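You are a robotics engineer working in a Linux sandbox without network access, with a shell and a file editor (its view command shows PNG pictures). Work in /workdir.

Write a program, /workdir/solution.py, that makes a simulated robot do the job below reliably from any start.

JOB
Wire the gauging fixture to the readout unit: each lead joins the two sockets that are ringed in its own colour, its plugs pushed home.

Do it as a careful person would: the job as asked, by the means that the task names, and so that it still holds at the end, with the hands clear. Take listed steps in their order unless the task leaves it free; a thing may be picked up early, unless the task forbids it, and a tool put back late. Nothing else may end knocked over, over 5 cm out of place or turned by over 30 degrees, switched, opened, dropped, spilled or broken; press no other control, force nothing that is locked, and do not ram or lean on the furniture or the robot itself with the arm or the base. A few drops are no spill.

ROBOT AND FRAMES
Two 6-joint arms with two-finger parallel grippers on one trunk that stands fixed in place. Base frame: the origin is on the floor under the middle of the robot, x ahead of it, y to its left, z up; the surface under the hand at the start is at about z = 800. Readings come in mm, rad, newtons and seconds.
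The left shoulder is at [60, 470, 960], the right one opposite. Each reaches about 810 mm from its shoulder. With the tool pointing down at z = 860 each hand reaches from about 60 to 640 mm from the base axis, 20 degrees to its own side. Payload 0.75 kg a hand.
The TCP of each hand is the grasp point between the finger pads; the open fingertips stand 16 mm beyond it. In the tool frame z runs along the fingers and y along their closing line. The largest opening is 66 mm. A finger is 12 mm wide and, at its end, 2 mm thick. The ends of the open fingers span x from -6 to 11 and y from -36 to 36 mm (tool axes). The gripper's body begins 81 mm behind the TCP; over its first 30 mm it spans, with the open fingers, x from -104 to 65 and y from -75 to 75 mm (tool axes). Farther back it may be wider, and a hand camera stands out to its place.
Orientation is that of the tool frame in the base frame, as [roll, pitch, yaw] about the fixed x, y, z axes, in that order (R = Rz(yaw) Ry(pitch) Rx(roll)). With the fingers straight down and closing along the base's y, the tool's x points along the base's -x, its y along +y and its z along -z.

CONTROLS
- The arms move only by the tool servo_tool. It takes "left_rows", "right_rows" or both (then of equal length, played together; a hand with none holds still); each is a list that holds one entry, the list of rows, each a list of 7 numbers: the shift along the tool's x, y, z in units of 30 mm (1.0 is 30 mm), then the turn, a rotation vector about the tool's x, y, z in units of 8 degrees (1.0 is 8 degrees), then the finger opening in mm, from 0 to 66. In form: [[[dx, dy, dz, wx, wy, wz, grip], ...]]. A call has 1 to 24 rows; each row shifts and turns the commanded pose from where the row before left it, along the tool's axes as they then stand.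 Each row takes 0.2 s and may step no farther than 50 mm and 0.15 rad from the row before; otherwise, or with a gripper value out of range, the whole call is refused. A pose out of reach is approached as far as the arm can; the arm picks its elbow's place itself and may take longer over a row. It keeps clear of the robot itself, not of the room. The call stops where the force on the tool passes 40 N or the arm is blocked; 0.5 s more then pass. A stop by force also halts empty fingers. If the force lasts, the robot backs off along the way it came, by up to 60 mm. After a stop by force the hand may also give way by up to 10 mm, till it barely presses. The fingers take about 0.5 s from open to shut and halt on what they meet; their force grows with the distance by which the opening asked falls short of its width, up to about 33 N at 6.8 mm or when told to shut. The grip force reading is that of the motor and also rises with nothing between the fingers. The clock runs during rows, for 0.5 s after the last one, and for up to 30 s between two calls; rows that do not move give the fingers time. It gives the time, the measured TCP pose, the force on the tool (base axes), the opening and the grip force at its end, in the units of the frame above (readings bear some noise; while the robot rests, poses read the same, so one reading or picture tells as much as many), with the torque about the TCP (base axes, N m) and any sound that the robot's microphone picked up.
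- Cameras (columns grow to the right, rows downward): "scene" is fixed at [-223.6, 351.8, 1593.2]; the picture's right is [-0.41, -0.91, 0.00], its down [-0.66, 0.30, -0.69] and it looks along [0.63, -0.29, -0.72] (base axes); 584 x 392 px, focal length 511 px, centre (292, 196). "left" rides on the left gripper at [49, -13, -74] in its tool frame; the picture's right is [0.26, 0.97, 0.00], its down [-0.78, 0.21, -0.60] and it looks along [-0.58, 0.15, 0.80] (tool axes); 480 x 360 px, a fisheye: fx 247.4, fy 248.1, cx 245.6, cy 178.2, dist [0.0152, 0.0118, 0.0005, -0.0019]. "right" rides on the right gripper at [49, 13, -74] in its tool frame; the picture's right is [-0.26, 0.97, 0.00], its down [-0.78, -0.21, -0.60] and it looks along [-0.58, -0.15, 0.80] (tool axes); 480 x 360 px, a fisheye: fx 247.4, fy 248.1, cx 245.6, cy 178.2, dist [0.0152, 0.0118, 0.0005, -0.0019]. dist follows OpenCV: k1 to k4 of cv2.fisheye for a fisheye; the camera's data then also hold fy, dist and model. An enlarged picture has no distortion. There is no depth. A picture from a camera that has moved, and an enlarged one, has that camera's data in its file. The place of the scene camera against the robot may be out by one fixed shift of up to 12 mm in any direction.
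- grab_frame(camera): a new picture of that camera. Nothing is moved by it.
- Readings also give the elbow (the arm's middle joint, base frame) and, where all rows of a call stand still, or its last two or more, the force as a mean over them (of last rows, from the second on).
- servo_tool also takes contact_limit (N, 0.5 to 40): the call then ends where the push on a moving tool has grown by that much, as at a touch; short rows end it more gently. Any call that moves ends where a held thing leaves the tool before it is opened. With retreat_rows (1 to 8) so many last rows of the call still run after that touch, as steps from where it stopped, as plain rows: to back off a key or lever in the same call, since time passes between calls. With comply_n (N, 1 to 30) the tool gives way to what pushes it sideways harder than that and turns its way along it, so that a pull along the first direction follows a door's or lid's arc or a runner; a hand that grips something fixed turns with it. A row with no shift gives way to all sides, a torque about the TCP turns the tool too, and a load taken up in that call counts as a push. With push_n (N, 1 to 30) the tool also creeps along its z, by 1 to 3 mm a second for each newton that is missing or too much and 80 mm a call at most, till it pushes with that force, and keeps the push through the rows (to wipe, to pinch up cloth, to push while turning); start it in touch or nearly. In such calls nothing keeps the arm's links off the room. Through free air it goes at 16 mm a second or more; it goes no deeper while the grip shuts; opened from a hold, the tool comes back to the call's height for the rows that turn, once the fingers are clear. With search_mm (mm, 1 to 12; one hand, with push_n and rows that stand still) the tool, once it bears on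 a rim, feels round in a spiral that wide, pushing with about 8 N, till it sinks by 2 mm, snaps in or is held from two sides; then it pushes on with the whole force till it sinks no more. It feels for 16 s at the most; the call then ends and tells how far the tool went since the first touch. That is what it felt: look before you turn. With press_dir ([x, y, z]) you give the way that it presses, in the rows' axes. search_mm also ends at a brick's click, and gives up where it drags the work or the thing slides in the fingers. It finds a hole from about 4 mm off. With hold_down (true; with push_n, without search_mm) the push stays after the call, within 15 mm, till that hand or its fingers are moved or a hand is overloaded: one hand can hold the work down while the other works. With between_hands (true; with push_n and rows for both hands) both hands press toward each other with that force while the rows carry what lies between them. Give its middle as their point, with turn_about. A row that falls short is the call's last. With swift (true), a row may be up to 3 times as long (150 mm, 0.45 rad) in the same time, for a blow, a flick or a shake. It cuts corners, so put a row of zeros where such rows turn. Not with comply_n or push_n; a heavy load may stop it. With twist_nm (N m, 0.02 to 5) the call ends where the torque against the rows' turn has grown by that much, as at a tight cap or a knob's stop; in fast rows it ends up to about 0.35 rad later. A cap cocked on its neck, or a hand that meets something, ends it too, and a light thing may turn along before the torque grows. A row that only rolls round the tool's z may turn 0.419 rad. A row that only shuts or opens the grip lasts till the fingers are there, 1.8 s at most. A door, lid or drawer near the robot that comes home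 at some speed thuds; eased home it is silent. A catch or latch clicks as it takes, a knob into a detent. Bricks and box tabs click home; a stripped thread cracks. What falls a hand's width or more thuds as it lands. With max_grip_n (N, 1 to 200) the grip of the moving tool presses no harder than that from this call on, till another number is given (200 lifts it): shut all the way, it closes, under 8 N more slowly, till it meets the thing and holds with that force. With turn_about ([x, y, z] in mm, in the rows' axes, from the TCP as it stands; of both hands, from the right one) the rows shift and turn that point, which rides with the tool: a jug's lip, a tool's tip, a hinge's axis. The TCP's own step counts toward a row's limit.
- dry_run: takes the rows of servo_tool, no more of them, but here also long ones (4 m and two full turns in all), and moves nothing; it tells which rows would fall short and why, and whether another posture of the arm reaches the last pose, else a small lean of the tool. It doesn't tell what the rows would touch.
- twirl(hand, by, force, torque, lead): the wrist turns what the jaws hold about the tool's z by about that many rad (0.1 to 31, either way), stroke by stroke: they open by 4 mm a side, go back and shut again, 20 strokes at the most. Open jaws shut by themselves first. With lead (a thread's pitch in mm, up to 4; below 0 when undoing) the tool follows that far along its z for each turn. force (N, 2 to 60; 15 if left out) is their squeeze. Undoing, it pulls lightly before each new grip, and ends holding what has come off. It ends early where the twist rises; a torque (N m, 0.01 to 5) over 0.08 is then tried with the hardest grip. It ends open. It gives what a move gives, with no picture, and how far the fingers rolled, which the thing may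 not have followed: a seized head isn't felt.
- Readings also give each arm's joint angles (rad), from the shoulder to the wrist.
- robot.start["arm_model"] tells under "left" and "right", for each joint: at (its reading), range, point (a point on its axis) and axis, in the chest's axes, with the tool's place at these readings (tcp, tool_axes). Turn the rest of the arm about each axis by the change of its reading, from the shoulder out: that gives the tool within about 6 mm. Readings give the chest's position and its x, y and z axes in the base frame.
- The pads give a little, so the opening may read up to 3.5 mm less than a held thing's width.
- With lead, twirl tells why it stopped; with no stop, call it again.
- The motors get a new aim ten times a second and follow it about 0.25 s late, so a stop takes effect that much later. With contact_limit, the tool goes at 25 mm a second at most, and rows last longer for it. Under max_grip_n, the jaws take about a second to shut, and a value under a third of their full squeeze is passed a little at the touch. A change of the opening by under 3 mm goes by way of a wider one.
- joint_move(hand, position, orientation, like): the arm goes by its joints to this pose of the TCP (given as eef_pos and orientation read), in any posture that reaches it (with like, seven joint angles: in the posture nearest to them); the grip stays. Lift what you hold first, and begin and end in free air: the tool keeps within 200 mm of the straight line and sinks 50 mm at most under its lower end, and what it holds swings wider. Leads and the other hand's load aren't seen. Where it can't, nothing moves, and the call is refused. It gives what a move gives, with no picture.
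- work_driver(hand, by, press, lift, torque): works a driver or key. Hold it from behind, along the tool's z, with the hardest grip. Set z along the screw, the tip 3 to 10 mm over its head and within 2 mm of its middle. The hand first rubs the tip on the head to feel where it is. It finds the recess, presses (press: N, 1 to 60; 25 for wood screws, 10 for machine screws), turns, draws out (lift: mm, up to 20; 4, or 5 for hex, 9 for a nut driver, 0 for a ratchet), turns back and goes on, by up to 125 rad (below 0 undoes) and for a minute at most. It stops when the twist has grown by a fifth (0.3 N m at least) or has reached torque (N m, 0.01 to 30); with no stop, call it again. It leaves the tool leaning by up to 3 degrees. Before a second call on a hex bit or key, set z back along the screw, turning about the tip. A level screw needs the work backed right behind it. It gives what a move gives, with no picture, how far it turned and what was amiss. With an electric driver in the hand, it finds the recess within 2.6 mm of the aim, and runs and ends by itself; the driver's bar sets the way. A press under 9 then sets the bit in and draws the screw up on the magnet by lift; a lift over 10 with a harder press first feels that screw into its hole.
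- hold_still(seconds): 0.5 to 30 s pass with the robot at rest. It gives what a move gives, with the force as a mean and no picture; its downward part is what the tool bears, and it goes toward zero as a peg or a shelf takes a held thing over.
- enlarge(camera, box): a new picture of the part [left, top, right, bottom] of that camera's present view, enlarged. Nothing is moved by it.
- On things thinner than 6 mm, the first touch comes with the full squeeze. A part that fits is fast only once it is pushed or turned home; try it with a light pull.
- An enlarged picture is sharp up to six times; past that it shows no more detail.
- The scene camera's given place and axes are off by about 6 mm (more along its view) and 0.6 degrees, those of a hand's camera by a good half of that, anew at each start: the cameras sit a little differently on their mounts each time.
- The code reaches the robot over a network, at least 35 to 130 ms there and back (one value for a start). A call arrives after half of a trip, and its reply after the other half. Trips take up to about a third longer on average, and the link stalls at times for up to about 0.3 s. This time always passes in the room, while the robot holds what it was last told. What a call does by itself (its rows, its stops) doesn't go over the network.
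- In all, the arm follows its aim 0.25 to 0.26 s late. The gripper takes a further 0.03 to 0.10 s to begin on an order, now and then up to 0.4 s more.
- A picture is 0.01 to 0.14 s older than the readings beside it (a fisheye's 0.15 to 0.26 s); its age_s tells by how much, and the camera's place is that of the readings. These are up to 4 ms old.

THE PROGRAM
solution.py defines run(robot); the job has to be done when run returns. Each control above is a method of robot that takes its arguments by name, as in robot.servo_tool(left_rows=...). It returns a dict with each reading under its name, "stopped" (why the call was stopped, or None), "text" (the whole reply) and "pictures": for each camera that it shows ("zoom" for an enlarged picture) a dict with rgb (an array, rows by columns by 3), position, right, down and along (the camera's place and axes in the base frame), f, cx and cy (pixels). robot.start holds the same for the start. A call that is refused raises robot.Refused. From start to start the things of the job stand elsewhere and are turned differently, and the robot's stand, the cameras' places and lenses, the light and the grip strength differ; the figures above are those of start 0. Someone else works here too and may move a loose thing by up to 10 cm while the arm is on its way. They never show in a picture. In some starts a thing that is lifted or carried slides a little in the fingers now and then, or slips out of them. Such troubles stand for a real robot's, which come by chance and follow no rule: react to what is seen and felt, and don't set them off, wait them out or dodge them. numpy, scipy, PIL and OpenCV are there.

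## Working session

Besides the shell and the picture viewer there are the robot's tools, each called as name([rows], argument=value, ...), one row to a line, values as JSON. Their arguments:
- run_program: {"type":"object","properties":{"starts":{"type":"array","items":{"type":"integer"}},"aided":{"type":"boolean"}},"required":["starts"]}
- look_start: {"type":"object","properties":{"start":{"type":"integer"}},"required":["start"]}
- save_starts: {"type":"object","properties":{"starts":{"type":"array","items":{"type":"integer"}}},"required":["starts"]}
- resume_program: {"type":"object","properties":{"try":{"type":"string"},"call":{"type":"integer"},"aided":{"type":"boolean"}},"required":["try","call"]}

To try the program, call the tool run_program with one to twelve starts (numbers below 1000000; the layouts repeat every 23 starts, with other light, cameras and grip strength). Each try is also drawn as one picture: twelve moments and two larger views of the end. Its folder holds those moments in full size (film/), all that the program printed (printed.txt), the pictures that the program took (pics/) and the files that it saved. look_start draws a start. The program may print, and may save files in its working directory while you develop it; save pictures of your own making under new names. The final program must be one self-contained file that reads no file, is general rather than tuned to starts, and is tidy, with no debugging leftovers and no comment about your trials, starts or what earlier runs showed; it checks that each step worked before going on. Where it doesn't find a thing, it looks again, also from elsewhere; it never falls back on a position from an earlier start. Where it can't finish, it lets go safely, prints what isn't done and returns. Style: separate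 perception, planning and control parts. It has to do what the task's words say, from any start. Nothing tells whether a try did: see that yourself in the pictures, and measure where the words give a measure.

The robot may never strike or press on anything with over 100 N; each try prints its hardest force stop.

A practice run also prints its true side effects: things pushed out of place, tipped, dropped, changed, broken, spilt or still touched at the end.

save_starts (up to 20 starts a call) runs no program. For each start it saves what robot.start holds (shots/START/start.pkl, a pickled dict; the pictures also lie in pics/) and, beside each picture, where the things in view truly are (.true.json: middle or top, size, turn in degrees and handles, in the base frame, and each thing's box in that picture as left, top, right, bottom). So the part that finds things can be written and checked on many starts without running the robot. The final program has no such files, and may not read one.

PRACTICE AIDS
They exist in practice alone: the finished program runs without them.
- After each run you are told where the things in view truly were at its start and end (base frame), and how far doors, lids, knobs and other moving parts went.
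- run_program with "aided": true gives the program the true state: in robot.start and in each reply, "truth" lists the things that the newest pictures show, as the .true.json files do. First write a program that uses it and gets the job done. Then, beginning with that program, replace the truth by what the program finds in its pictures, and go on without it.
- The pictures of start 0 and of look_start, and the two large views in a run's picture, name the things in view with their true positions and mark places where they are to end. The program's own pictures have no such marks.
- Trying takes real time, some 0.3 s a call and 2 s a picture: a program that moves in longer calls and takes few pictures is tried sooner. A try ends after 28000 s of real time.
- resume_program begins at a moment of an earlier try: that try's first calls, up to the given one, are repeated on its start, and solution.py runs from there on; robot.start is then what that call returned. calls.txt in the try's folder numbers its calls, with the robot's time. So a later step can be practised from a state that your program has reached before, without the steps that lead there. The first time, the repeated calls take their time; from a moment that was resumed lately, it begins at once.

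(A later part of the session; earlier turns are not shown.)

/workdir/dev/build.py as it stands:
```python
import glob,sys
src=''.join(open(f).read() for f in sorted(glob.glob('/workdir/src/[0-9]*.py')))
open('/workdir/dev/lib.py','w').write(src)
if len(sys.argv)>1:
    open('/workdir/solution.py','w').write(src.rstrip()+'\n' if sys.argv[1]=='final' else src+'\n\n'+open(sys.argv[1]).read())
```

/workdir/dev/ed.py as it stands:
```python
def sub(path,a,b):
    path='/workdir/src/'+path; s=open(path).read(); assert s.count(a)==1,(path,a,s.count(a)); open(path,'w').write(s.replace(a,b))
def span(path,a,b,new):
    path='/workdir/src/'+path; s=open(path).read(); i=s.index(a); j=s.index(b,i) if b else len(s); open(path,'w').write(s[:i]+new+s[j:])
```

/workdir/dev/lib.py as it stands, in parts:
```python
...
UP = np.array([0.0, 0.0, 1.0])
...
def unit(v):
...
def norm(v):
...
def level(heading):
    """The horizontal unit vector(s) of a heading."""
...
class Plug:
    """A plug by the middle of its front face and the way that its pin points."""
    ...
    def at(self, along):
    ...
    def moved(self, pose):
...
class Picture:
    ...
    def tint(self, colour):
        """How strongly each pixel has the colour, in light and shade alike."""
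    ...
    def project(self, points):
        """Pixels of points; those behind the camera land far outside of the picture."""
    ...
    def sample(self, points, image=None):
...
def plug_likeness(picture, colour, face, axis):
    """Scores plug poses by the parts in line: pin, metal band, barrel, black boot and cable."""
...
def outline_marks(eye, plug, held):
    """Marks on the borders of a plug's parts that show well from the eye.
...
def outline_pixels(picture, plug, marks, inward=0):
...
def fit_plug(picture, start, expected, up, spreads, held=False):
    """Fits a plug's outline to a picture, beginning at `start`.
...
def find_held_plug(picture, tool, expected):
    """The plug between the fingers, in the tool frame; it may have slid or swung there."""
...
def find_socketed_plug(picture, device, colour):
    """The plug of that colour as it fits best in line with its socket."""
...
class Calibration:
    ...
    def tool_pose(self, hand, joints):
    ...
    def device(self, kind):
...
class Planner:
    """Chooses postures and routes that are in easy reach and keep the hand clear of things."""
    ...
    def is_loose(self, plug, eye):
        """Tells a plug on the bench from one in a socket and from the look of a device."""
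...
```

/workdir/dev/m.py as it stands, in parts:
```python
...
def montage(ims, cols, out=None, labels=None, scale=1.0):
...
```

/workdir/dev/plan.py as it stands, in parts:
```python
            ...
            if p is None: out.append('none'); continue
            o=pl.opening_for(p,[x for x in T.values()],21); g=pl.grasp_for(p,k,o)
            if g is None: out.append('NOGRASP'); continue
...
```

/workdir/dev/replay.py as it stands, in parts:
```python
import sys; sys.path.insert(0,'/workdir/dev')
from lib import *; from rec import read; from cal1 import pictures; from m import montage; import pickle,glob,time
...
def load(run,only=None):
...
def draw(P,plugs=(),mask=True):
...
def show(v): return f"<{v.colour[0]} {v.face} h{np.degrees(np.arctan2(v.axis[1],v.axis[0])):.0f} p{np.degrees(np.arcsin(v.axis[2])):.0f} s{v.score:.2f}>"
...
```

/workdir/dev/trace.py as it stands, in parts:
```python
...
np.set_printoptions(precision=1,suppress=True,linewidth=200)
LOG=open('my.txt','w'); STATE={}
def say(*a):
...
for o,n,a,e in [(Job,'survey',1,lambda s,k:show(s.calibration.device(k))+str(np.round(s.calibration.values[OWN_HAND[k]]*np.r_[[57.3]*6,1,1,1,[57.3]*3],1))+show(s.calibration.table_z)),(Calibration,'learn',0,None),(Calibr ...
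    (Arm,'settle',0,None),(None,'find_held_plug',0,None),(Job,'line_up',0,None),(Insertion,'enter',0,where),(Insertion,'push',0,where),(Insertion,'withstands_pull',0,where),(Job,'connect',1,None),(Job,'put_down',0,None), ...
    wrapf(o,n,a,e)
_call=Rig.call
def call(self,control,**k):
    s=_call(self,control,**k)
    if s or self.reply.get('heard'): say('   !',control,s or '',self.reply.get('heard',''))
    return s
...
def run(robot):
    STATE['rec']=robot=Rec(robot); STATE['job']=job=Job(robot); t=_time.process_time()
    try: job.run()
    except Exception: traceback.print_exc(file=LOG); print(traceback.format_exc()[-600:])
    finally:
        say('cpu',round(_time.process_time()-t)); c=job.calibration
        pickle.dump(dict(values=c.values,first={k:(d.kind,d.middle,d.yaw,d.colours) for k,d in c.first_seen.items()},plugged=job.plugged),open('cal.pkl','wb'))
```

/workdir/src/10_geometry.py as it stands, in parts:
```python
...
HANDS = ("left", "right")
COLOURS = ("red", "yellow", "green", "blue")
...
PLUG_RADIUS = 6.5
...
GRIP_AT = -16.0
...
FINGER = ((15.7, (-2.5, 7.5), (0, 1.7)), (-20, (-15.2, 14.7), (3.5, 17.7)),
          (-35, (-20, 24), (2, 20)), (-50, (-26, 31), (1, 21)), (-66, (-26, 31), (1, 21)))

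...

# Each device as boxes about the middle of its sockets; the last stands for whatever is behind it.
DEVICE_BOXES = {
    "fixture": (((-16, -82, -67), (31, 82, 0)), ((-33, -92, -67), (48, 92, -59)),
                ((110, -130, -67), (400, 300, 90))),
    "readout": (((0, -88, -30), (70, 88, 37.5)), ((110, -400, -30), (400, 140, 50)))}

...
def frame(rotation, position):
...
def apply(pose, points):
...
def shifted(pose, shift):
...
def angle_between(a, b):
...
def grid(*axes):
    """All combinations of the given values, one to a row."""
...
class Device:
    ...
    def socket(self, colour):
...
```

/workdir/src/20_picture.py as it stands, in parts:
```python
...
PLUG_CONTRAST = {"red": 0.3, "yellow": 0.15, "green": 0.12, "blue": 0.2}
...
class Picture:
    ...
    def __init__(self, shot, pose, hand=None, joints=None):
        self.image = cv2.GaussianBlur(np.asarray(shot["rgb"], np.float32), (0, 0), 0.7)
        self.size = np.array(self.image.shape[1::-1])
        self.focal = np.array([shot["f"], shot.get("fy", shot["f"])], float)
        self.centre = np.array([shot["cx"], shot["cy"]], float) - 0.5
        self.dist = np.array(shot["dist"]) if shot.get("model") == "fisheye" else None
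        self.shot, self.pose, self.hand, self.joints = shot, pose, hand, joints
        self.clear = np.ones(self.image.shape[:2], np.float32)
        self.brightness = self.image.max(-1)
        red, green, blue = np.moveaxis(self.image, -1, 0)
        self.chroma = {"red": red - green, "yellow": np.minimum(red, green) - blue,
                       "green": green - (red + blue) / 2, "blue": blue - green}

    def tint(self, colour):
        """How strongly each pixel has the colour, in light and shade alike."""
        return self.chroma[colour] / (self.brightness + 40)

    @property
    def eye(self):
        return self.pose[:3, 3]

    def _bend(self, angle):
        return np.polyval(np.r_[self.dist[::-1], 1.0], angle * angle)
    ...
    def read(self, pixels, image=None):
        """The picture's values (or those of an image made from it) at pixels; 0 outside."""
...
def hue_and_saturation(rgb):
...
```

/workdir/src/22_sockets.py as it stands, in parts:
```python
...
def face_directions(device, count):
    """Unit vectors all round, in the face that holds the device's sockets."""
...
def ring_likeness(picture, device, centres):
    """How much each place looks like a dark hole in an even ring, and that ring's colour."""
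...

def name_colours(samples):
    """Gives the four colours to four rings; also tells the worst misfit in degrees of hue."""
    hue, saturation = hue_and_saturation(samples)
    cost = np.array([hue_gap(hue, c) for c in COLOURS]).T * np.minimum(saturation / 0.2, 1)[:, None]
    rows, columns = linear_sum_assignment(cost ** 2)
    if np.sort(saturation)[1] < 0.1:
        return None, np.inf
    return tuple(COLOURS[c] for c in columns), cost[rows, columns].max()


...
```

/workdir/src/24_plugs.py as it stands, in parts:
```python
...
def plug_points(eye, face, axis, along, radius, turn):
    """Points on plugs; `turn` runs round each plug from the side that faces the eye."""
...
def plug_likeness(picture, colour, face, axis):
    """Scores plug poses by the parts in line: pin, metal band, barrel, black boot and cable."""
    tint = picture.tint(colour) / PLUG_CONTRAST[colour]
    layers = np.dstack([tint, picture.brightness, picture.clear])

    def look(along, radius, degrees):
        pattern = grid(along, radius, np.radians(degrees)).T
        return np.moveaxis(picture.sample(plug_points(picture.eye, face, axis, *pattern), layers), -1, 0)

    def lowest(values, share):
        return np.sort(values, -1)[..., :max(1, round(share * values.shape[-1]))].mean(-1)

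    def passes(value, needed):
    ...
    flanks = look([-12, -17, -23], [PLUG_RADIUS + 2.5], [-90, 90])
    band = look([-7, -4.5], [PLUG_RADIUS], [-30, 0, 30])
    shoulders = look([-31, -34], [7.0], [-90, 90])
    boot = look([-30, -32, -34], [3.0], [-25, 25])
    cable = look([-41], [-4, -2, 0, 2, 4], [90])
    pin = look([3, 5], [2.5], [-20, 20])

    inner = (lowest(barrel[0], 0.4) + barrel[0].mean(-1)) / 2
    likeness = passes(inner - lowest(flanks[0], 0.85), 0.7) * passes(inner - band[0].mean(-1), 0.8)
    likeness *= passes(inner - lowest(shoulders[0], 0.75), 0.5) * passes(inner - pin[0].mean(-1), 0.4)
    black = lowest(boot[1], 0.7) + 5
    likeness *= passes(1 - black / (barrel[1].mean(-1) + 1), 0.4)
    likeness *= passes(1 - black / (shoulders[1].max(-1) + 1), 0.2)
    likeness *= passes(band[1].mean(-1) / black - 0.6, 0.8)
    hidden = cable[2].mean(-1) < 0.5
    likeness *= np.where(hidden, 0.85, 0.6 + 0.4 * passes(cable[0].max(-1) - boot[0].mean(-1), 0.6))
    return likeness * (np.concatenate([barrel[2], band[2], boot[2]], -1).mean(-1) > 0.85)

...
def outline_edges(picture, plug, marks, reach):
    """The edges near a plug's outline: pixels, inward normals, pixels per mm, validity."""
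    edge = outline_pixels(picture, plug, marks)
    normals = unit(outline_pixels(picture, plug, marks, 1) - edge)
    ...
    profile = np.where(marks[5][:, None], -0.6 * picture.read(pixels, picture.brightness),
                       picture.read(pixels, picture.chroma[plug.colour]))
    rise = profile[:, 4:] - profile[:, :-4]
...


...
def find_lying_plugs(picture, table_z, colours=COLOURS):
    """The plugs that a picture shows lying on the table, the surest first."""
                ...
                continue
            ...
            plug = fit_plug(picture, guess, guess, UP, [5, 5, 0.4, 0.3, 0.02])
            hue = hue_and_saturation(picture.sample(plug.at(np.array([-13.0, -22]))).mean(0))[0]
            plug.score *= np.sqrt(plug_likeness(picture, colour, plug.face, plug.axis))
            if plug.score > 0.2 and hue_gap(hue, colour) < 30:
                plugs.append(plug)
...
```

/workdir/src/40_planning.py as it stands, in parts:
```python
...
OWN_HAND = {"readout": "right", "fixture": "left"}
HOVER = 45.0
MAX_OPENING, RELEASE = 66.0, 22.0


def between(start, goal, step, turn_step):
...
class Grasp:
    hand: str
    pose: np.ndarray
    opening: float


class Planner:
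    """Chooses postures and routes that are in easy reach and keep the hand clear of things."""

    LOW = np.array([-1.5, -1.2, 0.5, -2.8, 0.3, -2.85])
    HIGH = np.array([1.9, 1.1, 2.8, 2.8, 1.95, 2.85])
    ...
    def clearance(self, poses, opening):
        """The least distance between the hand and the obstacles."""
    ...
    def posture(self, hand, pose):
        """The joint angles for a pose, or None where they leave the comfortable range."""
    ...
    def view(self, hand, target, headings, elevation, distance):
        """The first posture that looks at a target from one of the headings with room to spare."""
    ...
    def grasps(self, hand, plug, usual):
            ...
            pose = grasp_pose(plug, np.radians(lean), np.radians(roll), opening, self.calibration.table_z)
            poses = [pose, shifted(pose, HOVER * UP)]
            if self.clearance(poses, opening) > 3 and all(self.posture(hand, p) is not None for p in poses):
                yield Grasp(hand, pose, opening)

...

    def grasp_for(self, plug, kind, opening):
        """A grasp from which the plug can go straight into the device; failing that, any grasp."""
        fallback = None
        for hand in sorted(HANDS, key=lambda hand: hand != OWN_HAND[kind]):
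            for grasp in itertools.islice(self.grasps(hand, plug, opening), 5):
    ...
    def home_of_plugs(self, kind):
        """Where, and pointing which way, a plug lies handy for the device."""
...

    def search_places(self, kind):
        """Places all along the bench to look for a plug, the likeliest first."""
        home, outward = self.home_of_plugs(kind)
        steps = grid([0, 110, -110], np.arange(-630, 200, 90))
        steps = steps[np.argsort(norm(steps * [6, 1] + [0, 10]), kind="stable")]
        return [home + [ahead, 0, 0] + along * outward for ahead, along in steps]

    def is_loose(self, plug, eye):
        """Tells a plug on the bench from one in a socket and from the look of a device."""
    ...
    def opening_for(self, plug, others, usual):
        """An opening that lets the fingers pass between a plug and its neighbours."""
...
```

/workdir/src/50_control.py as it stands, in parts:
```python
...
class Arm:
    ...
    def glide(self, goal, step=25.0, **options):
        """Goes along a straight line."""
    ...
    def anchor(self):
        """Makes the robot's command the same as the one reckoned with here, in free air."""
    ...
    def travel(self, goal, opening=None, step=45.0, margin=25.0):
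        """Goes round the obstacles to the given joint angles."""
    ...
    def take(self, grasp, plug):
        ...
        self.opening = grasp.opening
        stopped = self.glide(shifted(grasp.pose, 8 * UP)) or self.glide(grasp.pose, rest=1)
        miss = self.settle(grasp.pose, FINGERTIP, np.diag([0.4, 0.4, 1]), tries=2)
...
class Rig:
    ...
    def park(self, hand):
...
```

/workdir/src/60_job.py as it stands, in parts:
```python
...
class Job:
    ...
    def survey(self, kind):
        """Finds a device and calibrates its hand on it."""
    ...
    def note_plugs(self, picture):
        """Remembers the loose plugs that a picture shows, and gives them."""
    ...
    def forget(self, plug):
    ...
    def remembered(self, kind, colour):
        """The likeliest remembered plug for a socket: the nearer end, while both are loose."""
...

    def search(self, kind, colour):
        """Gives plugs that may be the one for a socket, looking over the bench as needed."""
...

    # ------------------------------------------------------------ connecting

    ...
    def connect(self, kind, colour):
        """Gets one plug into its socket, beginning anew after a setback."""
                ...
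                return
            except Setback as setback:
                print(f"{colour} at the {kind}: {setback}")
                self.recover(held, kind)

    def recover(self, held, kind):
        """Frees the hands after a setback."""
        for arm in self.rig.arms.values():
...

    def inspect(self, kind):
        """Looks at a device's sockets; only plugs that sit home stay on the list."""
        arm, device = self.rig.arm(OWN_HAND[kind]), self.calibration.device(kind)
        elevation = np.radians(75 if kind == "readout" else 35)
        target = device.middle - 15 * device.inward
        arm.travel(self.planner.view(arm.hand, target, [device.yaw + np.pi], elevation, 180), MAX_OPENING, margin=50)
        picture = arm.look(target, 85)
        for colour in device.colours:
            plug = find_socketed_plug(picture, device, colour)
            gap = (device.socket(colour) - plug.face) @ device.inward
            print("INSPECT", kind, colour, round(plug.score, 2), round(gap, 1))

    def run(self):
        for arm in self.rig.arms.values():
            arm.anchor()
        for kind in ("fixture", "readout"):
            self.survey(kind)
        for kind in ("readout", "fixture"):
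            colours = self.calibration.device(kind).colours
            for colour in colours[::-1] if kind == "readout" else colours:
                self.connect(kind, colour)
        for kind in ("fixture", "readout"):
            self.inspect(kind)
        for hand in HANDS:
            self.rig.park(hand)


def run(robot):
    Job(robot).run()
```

```bash
cd /workdir; python - <<'E'
import sys; sys.path.insert(0,'dev')
from replay import *
ns=[162,165,506,529,531,673,509,516]
L,cal,Ps=load('014',lambda n:n in ns)
ims=[]
for n in ns[:6]:
    P=Ps[n]; p=Plug('yellow',np.array([350.6,405.5,805.7]),level(np.radians(101)))
    f=fit_plug(P,p,p,UP,[5,5,.4,.3,.02]); print(n,show(f),plug_likeness(P,'yellow',f.face,f.axis))
    print('   ',P.sample(f.at(np.array([4.,-5,-13,-22,-31,-42]))).round().astype(int).tolist(), P.sample(f.at(-17.)+np.array([[-9,0,0],[9,0,0]])).round().astype(int).tolist())
    c=P.project(f.at(-14.)); h=int(P.focal[0]*30/norm(f.face-P.eye)); 
    im=P.rgb[:,:,::-1]; s=240/(2*h); M=np.array([[s,0,120-s*c[0]],[0,s,120-s*c[1]]])
    a=cv2.warpAffine(im,M,(240,240),flags=cv2.INTER_CUBIC); b=cv2.warpAffine(np.clip(P.tint('yellow')*300+100,0,255).astype(np.uint8),M,(240,240),flags=cv2.INTER_CUBIC)
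    for q in outline_pixels(P,f,outline_marks(P.eye,f,False)): cv2.circle(a,tuple(np.rint(M@np.r_[q,1]).astype(int)),1,(0,0,0),-1)
    ims+=[a,b]
for n in ns[6:]: ims.append(cv2.resize(Ps[n].rgb[:,:,::-1],(240,240)))
montage(ims,6,'view/a.png')
E
```

```text
162 <y [350.8 406.  805.8] h104 p0 s0.46> 0.23910443
    [[222, 215, 206], [253, 243, 239], [254, 248, 212], [255, 249, 206], [104, 93, 89], [252, 232, 151]] [[100, 107, 81], [170, 189, 146]]
165 <y [351.4 405.7 806.1] h102 p1 s0.38> 0.0
    [[244, 228, 224], [253, 243, 238], [255, 248, 220], [255, 247, 213], [119, 101, 84], [59, 56, 54]] [[103, 110, 89], [163, 184, 140]]
506 <y [351.9 405.7 806.1] h101 p0 s0.52> 0.07126982
    [[253, 249, 246], [253, 253, 249], [255, 255, 243], [255, 255, 232], [89, 78, 72], [249, 212, 62]] [[123, 150, 117], [157, 188, 131]]
529 <y [351.5 405.7 805.9] h101 p1 s0.46> 0.2603017
    [[251, 239, 233], [255, 254, 253], [254, 254, 219], [254, 254, 212], [105, 91, 86], [236, 232, 127]] [[118, 137, 105], [189, 208, 165]]
531 <y [352.1 405.9 806.2] h101 p0 s0.57> 0.0
    [[253, 245, 243], [255, 255, 252], [252, 253, 245], [255, 255, 237], [89, 78, 73], [252, 220, 70]] [[195, 163, 116], [158, 188, 135]]
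673 <y [350.9 405.9 805.8] h104 p1 s0.43> 0.4515816
    [[234, 228, 218], [254, 247, 241], [255, 254, 199], [255, 255, 196], [98, 89, 83], [249, 247, 162]] [[165, 140, 48], [241, 248, 227]]
```

View /workdir/view/a.png

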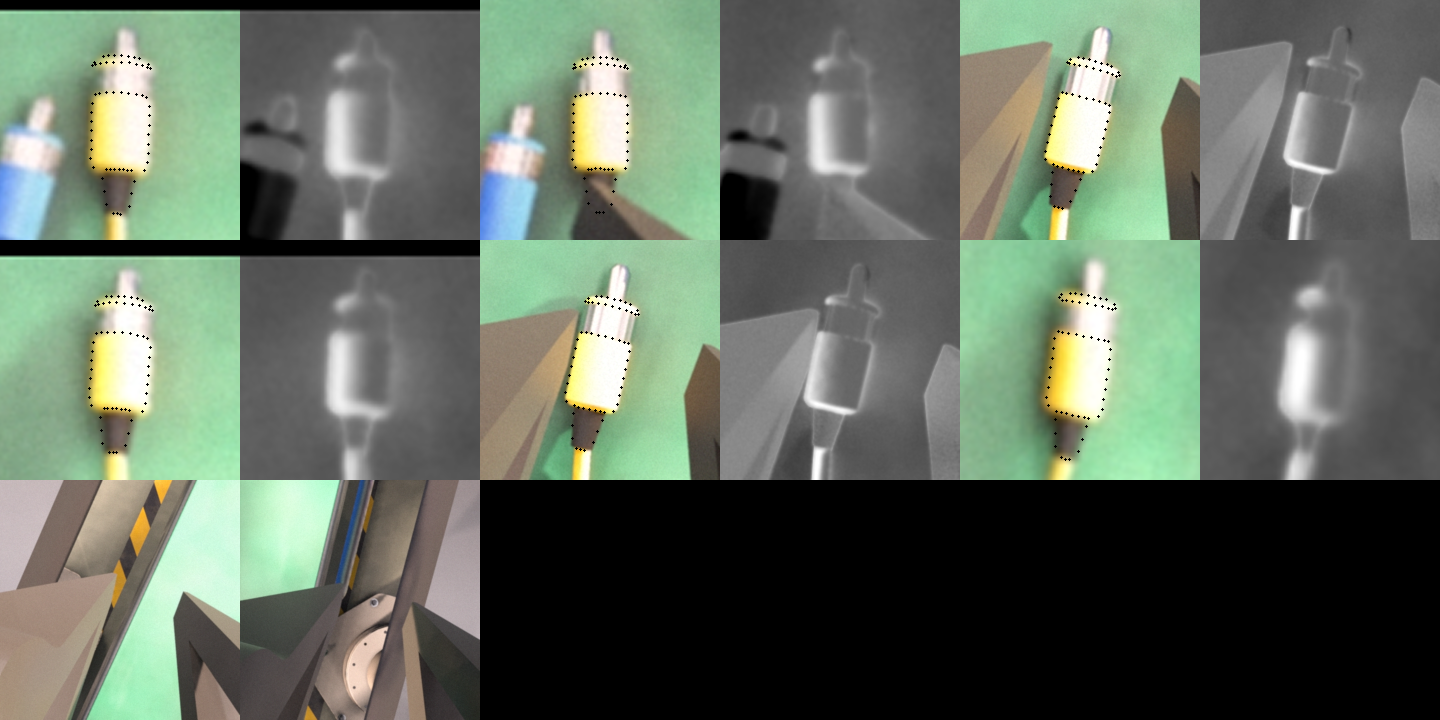

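```bash
cd /workdir; python - <<'E'
import sys; sys.path.insert(0,'/workdir/dev')
from ed import *
sub('10_geometry.py','(-35, (-20, 24), (2, 20)), (-50, (-26, 31), (1, 21)), (-66, (-26, 31), (1, 21)))','(-35, (-20, 24), (5, 20)), (-50, (-26, 31), (7, 21)), (-66, (-26, 31), (7, 21)))')
sub('20_picture.py','''        self.chroma = {"red": red - green, "yellow": np.minimum(red, green) - blue,
                       "green": green - (red + blue) / 2, "blue": blue - green}

    def tint(self, colour):
        """How strongly each pixel has the colour, in light and shade alike."""
        return self.chroma[colour] / (self.brightness + 40)
''','''        self.chroma = {"red": red - green, "yellow": np.minimum(red, green) - blue,
                       "green": green - (red + blue) / 2, "blue": blue - green}
        self.glare = 1.5 * np.maximum(np.minimum(red, green) - 215, 0)

    def paint(self, colour, glare=True):
        """How much of the colour each pixel shows; in strong light, yellow burns out to white."""
        return self.chroma[colour] + self.glare * (glare and colour == "yellow")

    def tint(self, colour, glare=True):
        """The same, in light and shade alike."""
        return self.paint(colour, glare) / (self.brightness + 40)
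''')
sub('24_plugs.py','''    tint = picture.tint(colour) / PLUG_CONTRAST[colour]
    layers = np.dstack([tint, picture.brightness, picture.clear])
''','''    tint, pure = (picture.tint(colour, glare) / PLUG_CONTRAST[colour] for glare in (True, False))
    layers = np.dstack([tint, picture.brightness, picture.clear, pure])
''')
sub('24_plugs.py','passes(inner - band[0].mean(-1), 0.8)','passes(inner - band[3].mean(-1), 0.8)')
sub('24_plugs.py','passes(inner - pin[0].mean(-1), 0.4)','passes(inner - pin[3].mean(-1), 0.4)')
sub('24_plugs.py','picture.read(pixels, picture.chroma[plug.colour]))','picture.read(pixels, picture.paint(plug.colour)))')
sub('24_plugs.py','''            hue = hue_and_saturation(picture.sample(plug.at(np.array([-13.0, -22]))).mean(0))[0]
''','''            barrel = grid([-13, -22], [PLUG_RADIUS], np.radians([-50, -25, 0, 25, 50])).T
            hue = hue_and_saturation(picture.sample(plug_points(picture.eye, plug.face, plug.axis, *barrel)).mean(0))[0]
''')
E
python dev/build.py; cat > dev/pl2.py <<'E'
import sys; sys.path.insert(0,'/workdir/dev')
from replay import *
np.set_printoptions(precision=2)
good={(c,z):[] for c in COLOURS for z in 'rz'};bad=[];missed=[];low=[];T=0;N=0
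stride=int(sys.argv[1])
for run in sys.argv[2:]:
    txt=open(glob.glob(f'/workdir/runs/{run}*')[0]+'/my.txt').read().splitlines()
    ns=sorted({int(l.split()[0]) for l in txt if ' note_plugs ' in l})[::stride]
    L,cal,Ps=load(run,lambda n:n in ns); pl=Planner(cal)
    for n,P in Ps.items():
        TP=[(t['name'].split()[0],np.array(t['centre'])+[6,-1,0]) for t in P.truth or [] if t['name'].endswith('plug')]
        t=time.time(); F=find_lying_plugs(P,cal.table_z); T+=time.time()-t;N+=1; hit=set()
        pl.plugged={('fixture' if p[2]>850 else 'readout',c) for c,p in TP if p[2]>820}
        for f in F:
            if not pl.is_loose(f,P.eye): continue
            m=[k for k,(c,p) in enumerate(TP) if c==f.colour and norm(p-f.at(-14.))<11]
            if m:
                good[f.colour,'z' if P.dist is None else 'r'].append(f.score); hit.add(m[0])
                if f.score<.45: low.append((run,n,f.colour[0],round(float(f.score),2)))
            else: bad.append((round(float(f.score),2),run,n,f.colour[0],f.face[:2].round().astype(int).tolist()))
        for k,(c,p) in enumerate(TP):
            if k not in hit and 800<p[2]<812 and P.sample(p+25*level(np.arange(8)*np.pi/4)*[.5,1,1],P.clear).min()>.99 and norm(p-P.eye)<1.5*(P.eye[2]-806): missed.append((run,n,c[0],int(norm(p-P.eye))))
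for c in good:
    if good[c]: print(c,len(good[c]),np.percentile(good[c],[0,10,50,90]))
print('low',low[:20]);print('bad',len(bad),sorted(bad)[::-1][:12]); print('missed',len(missed),missed[:30]); print(T/N)
E
python dev/pl2.py 2 014
```

```text
('red', 'r') 23 [0.24 0.37 0.59 0.71]
('red', 'z') 2 [0.6  0.63 0.76 0.89]
('yellow', 'r') 28 [0.36 0.45 0.62 0.69]
('yellow', 'z') 11 [0.27 0.43 0.82 0.85]
('green', 'r') 20 [0.21 0.4  0.78 0.86]
('green', 'z') 1 [0.34 0.34 0.34 0.34]
('blue', 'r') 11 [0.41 0.44 0.54 0.73]
('blue', 'z') 7 [0.26 0.27 0.37 0.42]
low [('014', 52, 'b', 0.26), ('014', 145, 'g', 0.34), ('014', 164, 'b', 0.34), ('014', 171, 'b', 0.45), ('014', 195, 'b', 0.37), ('014', 198, 'b', 0.41), ('014', 217, 'g', 0.21), ('014', 282, 'b', 0.27), ('014', 282, 'y', 0.27), ('014', 304, 'b', 0.44), ('014', 304, 'g', 0.4), ('014', 394, 'g', 0.35), ('014', 428, 'y', 0.43), ('014', 466, 'b', 0.4), ('014', 469, 'b', 0.37), ('014', 559, 'r', 0.24), ('014', 571, 'y', 0.42), ('014', 669, 'r', 0.4), ('014', 996, 'r', 0.36), ('014', 1008, 'y', 0.36)]
bad 16 [(0.27, '014', 406, 'y', [204, -112]), (0.25, '014', 811, 'y', [219, -380]), (0.24, '014', 332, 'y', [220, -382]), (0.23, '014', 911, 'y', [219, -383]), (0.23, '014', 787, 'y', [207, -118]), (0.23, '014', 413, 'y', [223, 43]), (0.22, '014', 896, 'y', [222, 111]), (0.22, '014', 802, 'y', [223, 108]), (0.22, '014', 791, 'y', [223, -165]), (0.22, '014', 382, 'y', [207, 66]), (0.22, '014', 213, 'y', [205, 17]), (0.21, '014', 936, 'g', [344, 4])]
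missed 8 [('014', 48, 'g', 172), ('014', 195, 'y', 140), ('014', 543, 'r', 218), ('014', 644, 'r', 219), ('014', 775, 'r', 235), ('014', 877, 'r', 235), ('014', 980, 'r', 211), ('014', 1069, 'r', 212)]
0.368213888424546
```

```bash
cd /workdir; python - <<'E'
import sys; sys.path.insert(0,'dev')
from replay import *
ns=[1114,1119,476,495,59,151]
L,cal,Ps=load('014',lambda n:n in ns)
ims=[]
for n,k in((1114,'fixture'),(1119,'readout')):
    d=cal.device(k); ims.append(draw(Ps[n],[find_socketed_plug(Ps[n],d,c) for c in d.colours]))
for n,c in((476,'blue'),(495,'green'),(59,'yellow'),(151,'green')):
    P=Ps[n]; tool=cal.tool_pose(P.hand,P.joints); t=time.time(); h=find_held_plug(P,tool,Plug(c,np.array([17,0,21.5]),unit([.87,0,.5]))); print(show(h),time.time()-t)
    ims.append(draw(P,[h.moved(tool)]))
montage(ims,3,'view/a.png',ns)
E
```

```text
<b [15.8 -0.3 21.5] h-1 p28 s0.76> 2.4983575344085693
<g [16.3  0.2 20.4] h0 p28 s0.98> 0.007886171340942383
<y [17.9  0.2 22.6] h0 p29 s0.96> 0.007790803909301758
<g [16.6 -0.  20.8] h0 p30 s0.94> 0.007833003997802734
```

View /workdir/view/a.png

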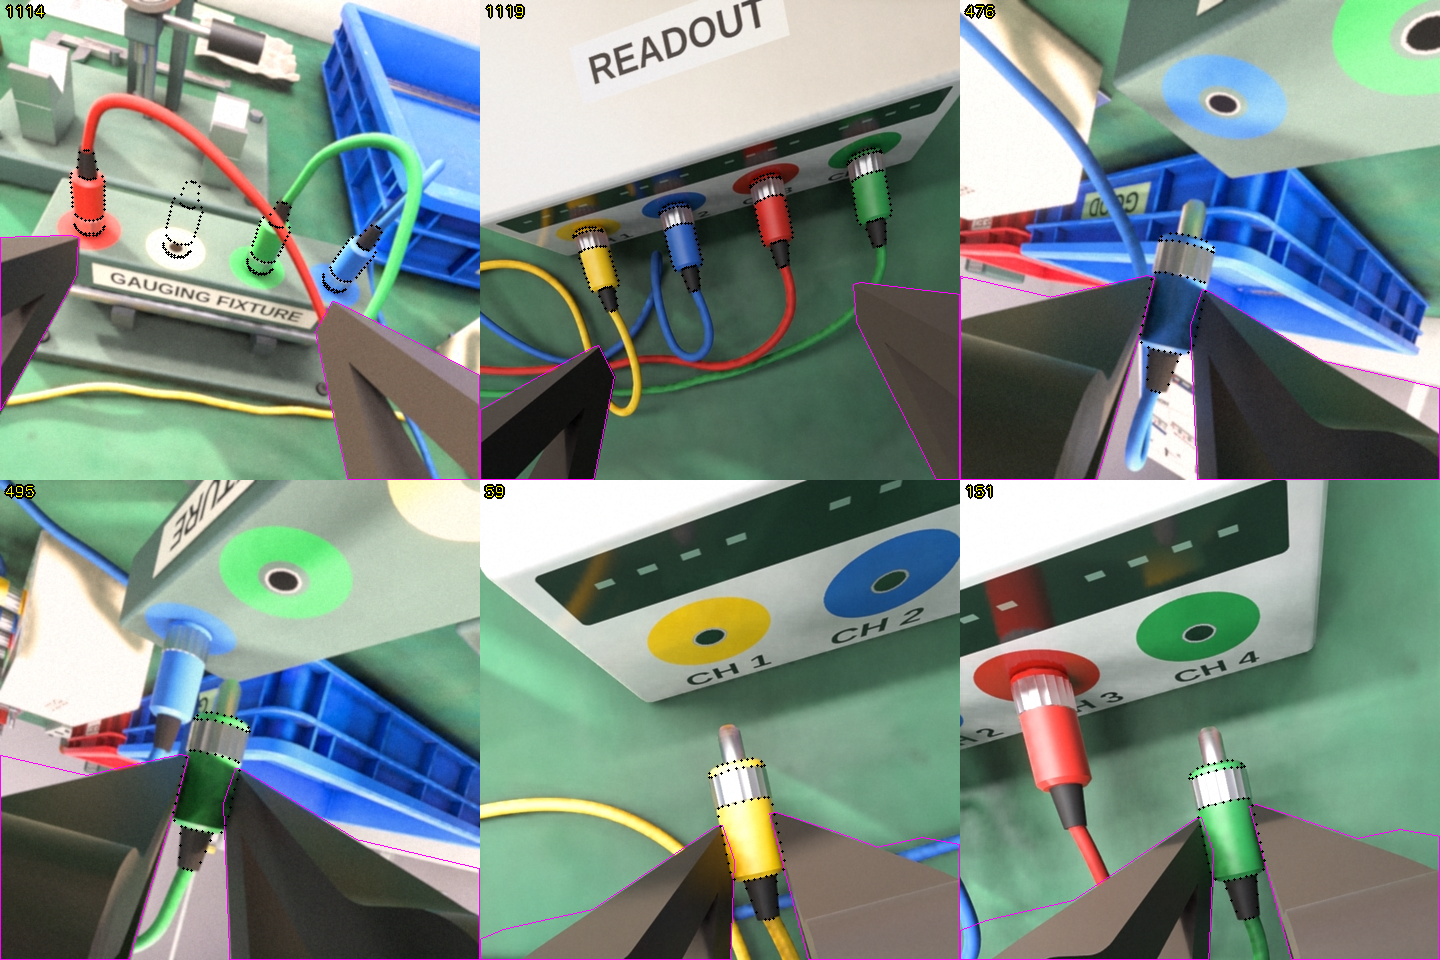

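```bash
cd /workdir; python - <<'E'
import sys; sys.path.insert(0,'/workdir/dev')
from ed import *
sub('24_plugs.py','plug.score > 0.2 and hue_gap','plug.score > 0.3 and hue_gap')
sub('40_planning.py','LOW = np.array([-1.5, -1.2,','LOW = np.array([-0.6, -1.2,')
sub('40_planning.py','''    pose: np.ndarray
    opening: float
''','''    pose: np.ndarray
    opening: float

    @property
    def hover(self):
        """The pose from which the camera sees the whole plug, beyond the fingertips."""
        return self.pose @ frame(np.eye(3), [-13, 0, -58])
''')
sub('40_planning.py','poses = [pose, shifted(pose, HOVER * UP)]\n            if self.clearance(poses, opening) > 3 and all(self.posture(hand, p) is not None for p in poses):\n                yield Grasp(hand, pose, opening)',
'grasp = Grasp(hand, pose, opening)\n            poses = [pose, grasp.hover, shifted(pose, HOVER * UP)]\n            if self.clearance(poses, opening) > 3 and all(self.posture(hand, p) is not None for p in poses):\n                yield grasp')
span('40_planning.py','    def search_places','    def is_loose','''    def search_places(self, kind):
        """Places all along the bench to look for a plug, the likeliest first."""
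        home, outward = self.home_of_plugs(kind)
        steps = grid([0], np.arange(-540, 100, 90)).tolist() + grid([120], np.arange(-470, 100, 130)).tolist()
        return [home + [ahead, 0, 0] + along * outward
                for ahead, along in sorted(steps, key=lambda step: abs(step[1] + 10) + 3 * step[0])]

''')
sub('10_geometry.py','''                ((110, -130, -67), (400, 300, 90))),''','''                ((110, -130, -67), (400, 300, 90)), ((-300, 330, -67), (400, 900, 20))),''')
sub('10_geometry.py','''((110, -400, -30), (400, 140, 50)))}''','''((110, -400, -30), (400, 140, 50)),
                ((-300, -900, -30), (400, -360, 60)))}''')
sub('10_geometry.py','the last stands for whatever is behind it.','the large ones stand for what is behind and beside it.')
sub('50_control.py','self.glide(shifted(grasp.pose, 8 * UP)) or','self.glide(shifted(grasp.pose, 12 * UP), rest=1) or')
span('60_job.py','    def search(self','    # ------------------------------------------------------------ connecting','''    def scan(self, place, kind):
        """Looks down at a place with whichever hand reaches it, the device's own hand first."""
        outward = self.planner.home_of_plugs(kind)[1]
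        heading = np.arctan2(-outward[1], -outward[0])
        for hand in sorted(HANDS, key=lambda hand: hand != OWN_HAND[kind]):
            joints = self.planner.view(hand, place, [heading, np.pi], np.radians(88), 170)
            if joints is not None:
                arm = self.rig.arm(hand)
                arm.travel(joints, MAX_OPENING, margin=20)
                self.note_plugs(arm.look())
                return

    def search(self, kind, colour):
        """Gives plugs that may be the one for a socket, looking over the bench as needed."""
        places, hints = self.planner.search_places(kind), 6
        while hints:
            plug = self.remembered(kind, colour)
            if plug is not None:
                hints -= 1
                yield plug
                self.forget(plug)
            elif places:
                self.scan(places.pop(0), kind)
            else:
                return

    def close_in(self, plug, kind, usual):
        """Hovers over a plug till it is seen to lie still there; gives it and its grasp."""
        grasp = self.planner.grasp_for(plug, kind, self.lying, usual)
        for _ in range(4):
            if grasp is None:
                return None
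            arm = self.rig.arm(grasp.hand)
            arm.travel(self.planner.posture(grasp.hand, grasp.hover), grasp.opening)
            self.forget(plug)
            found = [new for new in self.note_plugs(arm.look(plug.at(GRIP_AT), 55)) if new.colour == plug.colour]
            found = found or [new for new in self.note_plugs(arm.look()) if new.colour == plug.colour]
            if not found:
                return None
            before, plug = plug, found[0]
            grasp = self.planner.grasp_for(plug, kind, self.lying, usual)
            if (grasp and grasp.hand == arm.hand and norm(plug.face - before.face) < 12
                    and angle_between(plug.axis, before.axis) < 0.2):
                return plug, grasp
        return None

''')
sub('40_planning.py','''    def grasp_for(self, plug, kind, opening):
        """A grasp from which the plug can go straight into the device; failing that, any grasp."""
        fallback = None
''','''    def grasp_for(self, plug, kind, others, usual):
        """A grasp from which the plug can go straight into the device; failing that, any grasp."""
        fallback, opening = None, self.opening_for(plug, others, usual)
''')
span('60_job.py','    def inspect(self','def run(robot)','''    def inspect(self, kind):
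        """Looks at a device from up to three sides; gives the gap of each plug that is seen."""
        arm, device = self.rig.arm(OWN_HAND[kind]), self.calibration.device(kind)
        target, gaps = device.middle - 15 * device.inward, {}
        for turn, elevation in INSPECTION_VIEWS[kind]:
            joints = self.planner.view(arm.hand, target, [device.yaw + np.radians(180 + turn)], np.radians(elevation), 190)
            if joints is None or len(gaps) == len(COLOURS):
                continue
            arm.travel(joints, MAX_OPENING, margin=50)
            picture = arm.look(target, 85)
            for colour in device.colours:
                plug = find_socketed_plug(picture, device, colour)
                if plug.score > 0.4:
                    gaps.setdefault(colour, (device.socket(colour) - plug.face) @ device.inward)
                elif socket_is_empty(picture, device, colour):
                    gaps.setdefault(colour, np.inf)
        return gaps

    def run(self):
        for arm in self.rig.arms.values():
            arm.anchor()
        for kind in ("fixture", "readout"):
            self.survey(kind)
        for kind in ("readout", "fixture"):
            colours = self.calibration.device(kind).colours
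            for colour in colours[::-1] if kind == "readout" else colours:
                self.connect(kind, colour)
        for kind in ("fixture", "readout"):
            print(kind, {colour: round(float(gap), 1) for colour, gap in self.inspect(kind).items()})
        for hand in HANDS:
            self.rig.park(hand)


''')
sub('40_planning.py','''MAX_OPENING, RELEASE = 66.0, 22.0
''','''MAX_OPENING, RELEASE = 66.0, 22.0
INSPECTION_VIEWS = {"readout": ((0, 72), (25, 55), (-25, 55)), "fixture": ((0, 35), (-30, 35), (30, 35))}
''')
sub('22_sockets.py','''def name_colours''','''def socket_is_empty(picture, device, colour):
    """Tells whether a socket's hole shows."""
    places = device.socket(colour) + np.r_[np.zeros((1, 3)), 1.5 * face_directions(device, 6)]
    return ring_likeness(picture, device, places)[0].max() > 0.45


def name_colours''')
sub('60_job.py','''            except Setback as setback:
                print(f"{colour} at the {kind}: {setback}")
                self.recover(held, kind)
''','''            except Setback as setback:
                print(f"{colour} at the {kind}: {setback}")
                self.recover(held, kind)
                if "no loose" in str(setback):
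                    return
''')
s=open('dev/trace.py').read()
s=s.replace("    s=_call(self,control,**k)\n","    if self.reply['t']>CAP: raise RuntimeError('practice cap')\n    s=_call(self,control,**k)\n").replace("STATE={}","STATE={}; CAP=600")
s=s.replace("(Arm,'settle',0,None)","(Arm,'settle',0,lambda s,goal,point,*a:apply(s.pose,point)-apply(goal,point))").replace("(None,'find_socketed_plug',0,None)","(Job,'inspect',0,None)")
s=s.replace("print(traceback.format_exc()[-600:])","print(traceback.format_exc()[-200:])")
open('dev/trace.py','w').write(s)
E
python dev/build.py dev/trace.py; sed -i 's/o=pl.opening_for(p,\[x for x in T.values()\],21); g=pl.grasp_for(p,k,o)/g=pl.grasp_for(p,k,list(T.values()),21); o=g.opening if g else 0/' dev/plan.py; python dev/plan.py | grep -n 'NO\|X\| [lr][0-9]'; python - <<'E'
import sys; sys.path.insert(0,'/workdir/dev')
from replay import *
ns=[1114,1119]
L,cal,Ps=load('014',lambda n:n in ns)
for n,k in((1114,'fixture'),(1119,'readout')):
    d=cal.device(k); print([round(float(ring_likeness(Ps[n],d,d.socket(c)+np.r_[np.zeros((1, 3)), 1.5 * face_directions(d, 6)])[0].max()),2) for c in d.colours])
E
```

```text
[0.16, 0.34, 0.8, 0.28]
[0.59, 0.0, 0.0, 0.0]
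```

run_program(starts=[15,6], aided=true)

```text
start 15: the program ran to its end; ended at 403 s after 213 calls; force stops 0; side effects: none; picture: runs/015_start15/film.png
truly, at the start (base frame, mm): green lead middle [320.0, 129.0, 802.0]; green plug middle [322.0, 378.0, 806.0], turned -1.0 degrees; green plug middle [311.0, -120.0, 806.0], turned 179.0 degrees; red lead middle [338.0, 56.0, 803.0]; red plug middle [336.0, 299.0, 806.0], turned 0.0 degrees; red plug middle [333.0, -188.0, 806.0], turned 180.0 degrees; blue lead middle [375.0, 70.0, 803.0]; blue plug middle [371.0, 319.0, 806.0], turned 0.0 degrees; blue plug middle [371.0, -179.0, 806.0], turned 180.0 degrees; yellow lead middle [416.0, 64.0, 803.0]; yellow plug middle [407.0, 308.0, 806.0], turned 1.0 degrees; yellow plug middle [417.0, -180.0, 806.0], turned -179.0 degrees; dial arm middle [638.0, 266.0, 925.0], turned to -0.0 degrees (shut 0.0, open 100.0); dial plunger middle [625.0, 270.0, 874.0], slid to -0.0 (shut 0.0, open 8.0); drill bush middle [384.0, -290.0, 815.0], turned -90.0 degrees; drill bush middle [420.0, -290.0, 815.0], turned -90.0 degrees
truly, at the end (base frame, mm): green lead middle [387.0, 35.0, 859.0]; green plug middle [478.0, 184.0, 882.0], turned -54.0 degrees; green plug middle [428.0, -125.0, 830.0], turned -97.0 degrees; red lead middle [402.0, 88.0, 862.0]; red plug middle [478.0, 264.0, 882.0], turned -60.0 degrees; red plug middle [428.0, -85.0, 830.0], turned -94.0 degrees; blue lead middle [424.0, 61.0, 847.0]; blue plug middle [478.0, 146.0, 882.0], turned -18.0 degrees; blue plug middle [428.0, -46.0, 830.0], turned -89.0 degrees; yellow lead middle [423.0, 111.0, 860.0]; yellow plug middle [478.0, 225.0, 881.0], turned 24.0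 degrees; yellow plug middle [428.0, -5.0, 830.0], turned -85.0 degrees; shaft blank middle [324.0, -530.0, 819.0], turned 90.0 degrees; bush plate middle [388.0, -530.0, 806.0], turned -89.0 degrees; drill bush middle [384.0, -326.0, 815.0], turned -90.0 degrees; thumb nut middle [323.0, -330.0, 807.0], turned -90.0 degrees
truly, parts that move: dial arm turns from 0 (shut) to 100 (open) degrees: -0 at the start, -0 to -0 on the way, -0 at the end; dial plunger slides from 0 (shut) to 8 (open) mm: -0 at the start, -0 to -0 on the way, -0 at the end; dial needle turns from 0 (shut) to 576 (open) degrees: -0.1 at the start, -0.1 to -0.1 on the way, -0.1 at the end
fixture {'green': -1.1, 'yellow': -2.7, 'blue': 0.1, 'red': 1.7}
readout {'green': 1.0, 'red': 0.8, 'blue': 0.7, 'yellow': 0.6}

start 6: the program ran to its end; ended at 424 s after 207 calls; force stops 0; side effects: none; picture: runs/015_start6/film.png
truly, at the start (base frame, mm): green lead middle [275.0, -59.0, 802.0]; green plug middle [260.0, 189.0, 806.0], turned 3.0 degrees; green plug middle [286.0, -307.0, 806.0], turned -176.0 degrees; red lead middle [300.0, 20.0, 803.0]; red plug middle [292.0, 263.0, 806.0], turned 0.0 degrees; red plug middle [311.0, -224.0, 806.0], turned -178.0 degrees; blue lead middle [325.0, 20.0, 803.0]; blue plug middle [323.0, 269.0, 806.0], turned 180.0 degrees; blue plug middle [325.0, -229.0, 806.0], turned 1.0 degrees; yellow lead middle [366.0, 11.0, 803.0]; yellow plug middle [365.0, 255.0, 806.0], turned -1.0 degrees; yellow plug middle [359.0, -233.0, 806.0], turned 179.0 degrees; drill bush middle [370.0, -340.0, 815.0], turned -90.0 degrees; drill bush middle [334.0, -340.0, 815.0], turned -90.0 degrees; drill bush middle [406.0, -340.0, 815.0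], turned -90.0 degrees; dial needle middle [564.0, 220.0, 931.0], turned to -0.1 degrees (shut 0.0, open 576.0)
truly, at the end (base frame, mm): green lead middle [399.0, -36.0, 886.0]; green plug middle [428.0, 135.0, 881.0], turned -56.0 degrees; green plug middle [303.0, -237.0, 807.0], turned 161.0 degrees; red lead middle [360.0, 36.0, 867.0]; red plug middle [428.0, 215.0, 881.0], turned -64.0 degrees; red plug middle [378.0, -135.0, 830.0], turned -93.0 degrees; blue lead middle [366.0, -8.0, 848.0]; blue plug middle [428.0, 95.0, 881.0], turned 4.0 degrees; blue plug middle [378.0, -95.0, 830.0], turned 88.0 degrees; yellow lead middle [369.0, 45.0, 857.0]; yellow plug middle [428.0, 175.0, 881.0], turned 44.0 degrees; yellow plug middle [378.0, -55.0, 830.0], turned -96.0 degrees; shaft blank middle [274.0, -580.0, 819.0], turned 90.0 degrees; bush plate middle [338.0, -580.0, 806.0], turned -89.0 degrees; drill bush middle [334.0, -376.0, 815.0], turned -90.0 degrees; drill bush middle [370.0, -376.0, 815.0], turned -90.0 degrees
truly, parts that move: dial needle turns from 0 (shut) to 576 (open) degrees: -0.1 at the start, -0.1 to -0.1 on the way, -0.1 at the end; dial arm turns from 0 (shut) to 100 (open) degrees: -0 at the start, -0 to -0 on the way, -0 at the end; dial plunger slides from 0 (shut) to 8 (open) mm: -0 at the start, -0 to -0 on the way, -0 at the end; right bench drawer slides from 0 (shut) to 340 (open) mm: 0 at the start, 0 to 0 on the way, 0 at the end
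green at the readout: no loose plug was found
fixture {'blue': 0.2, 'green': 0.5, 'yellow': 0.3, 'red': 1.2}
readout {'green': inf, 'red': 0.3, 'blue': 0.3, 'yellow': 0.5}
```

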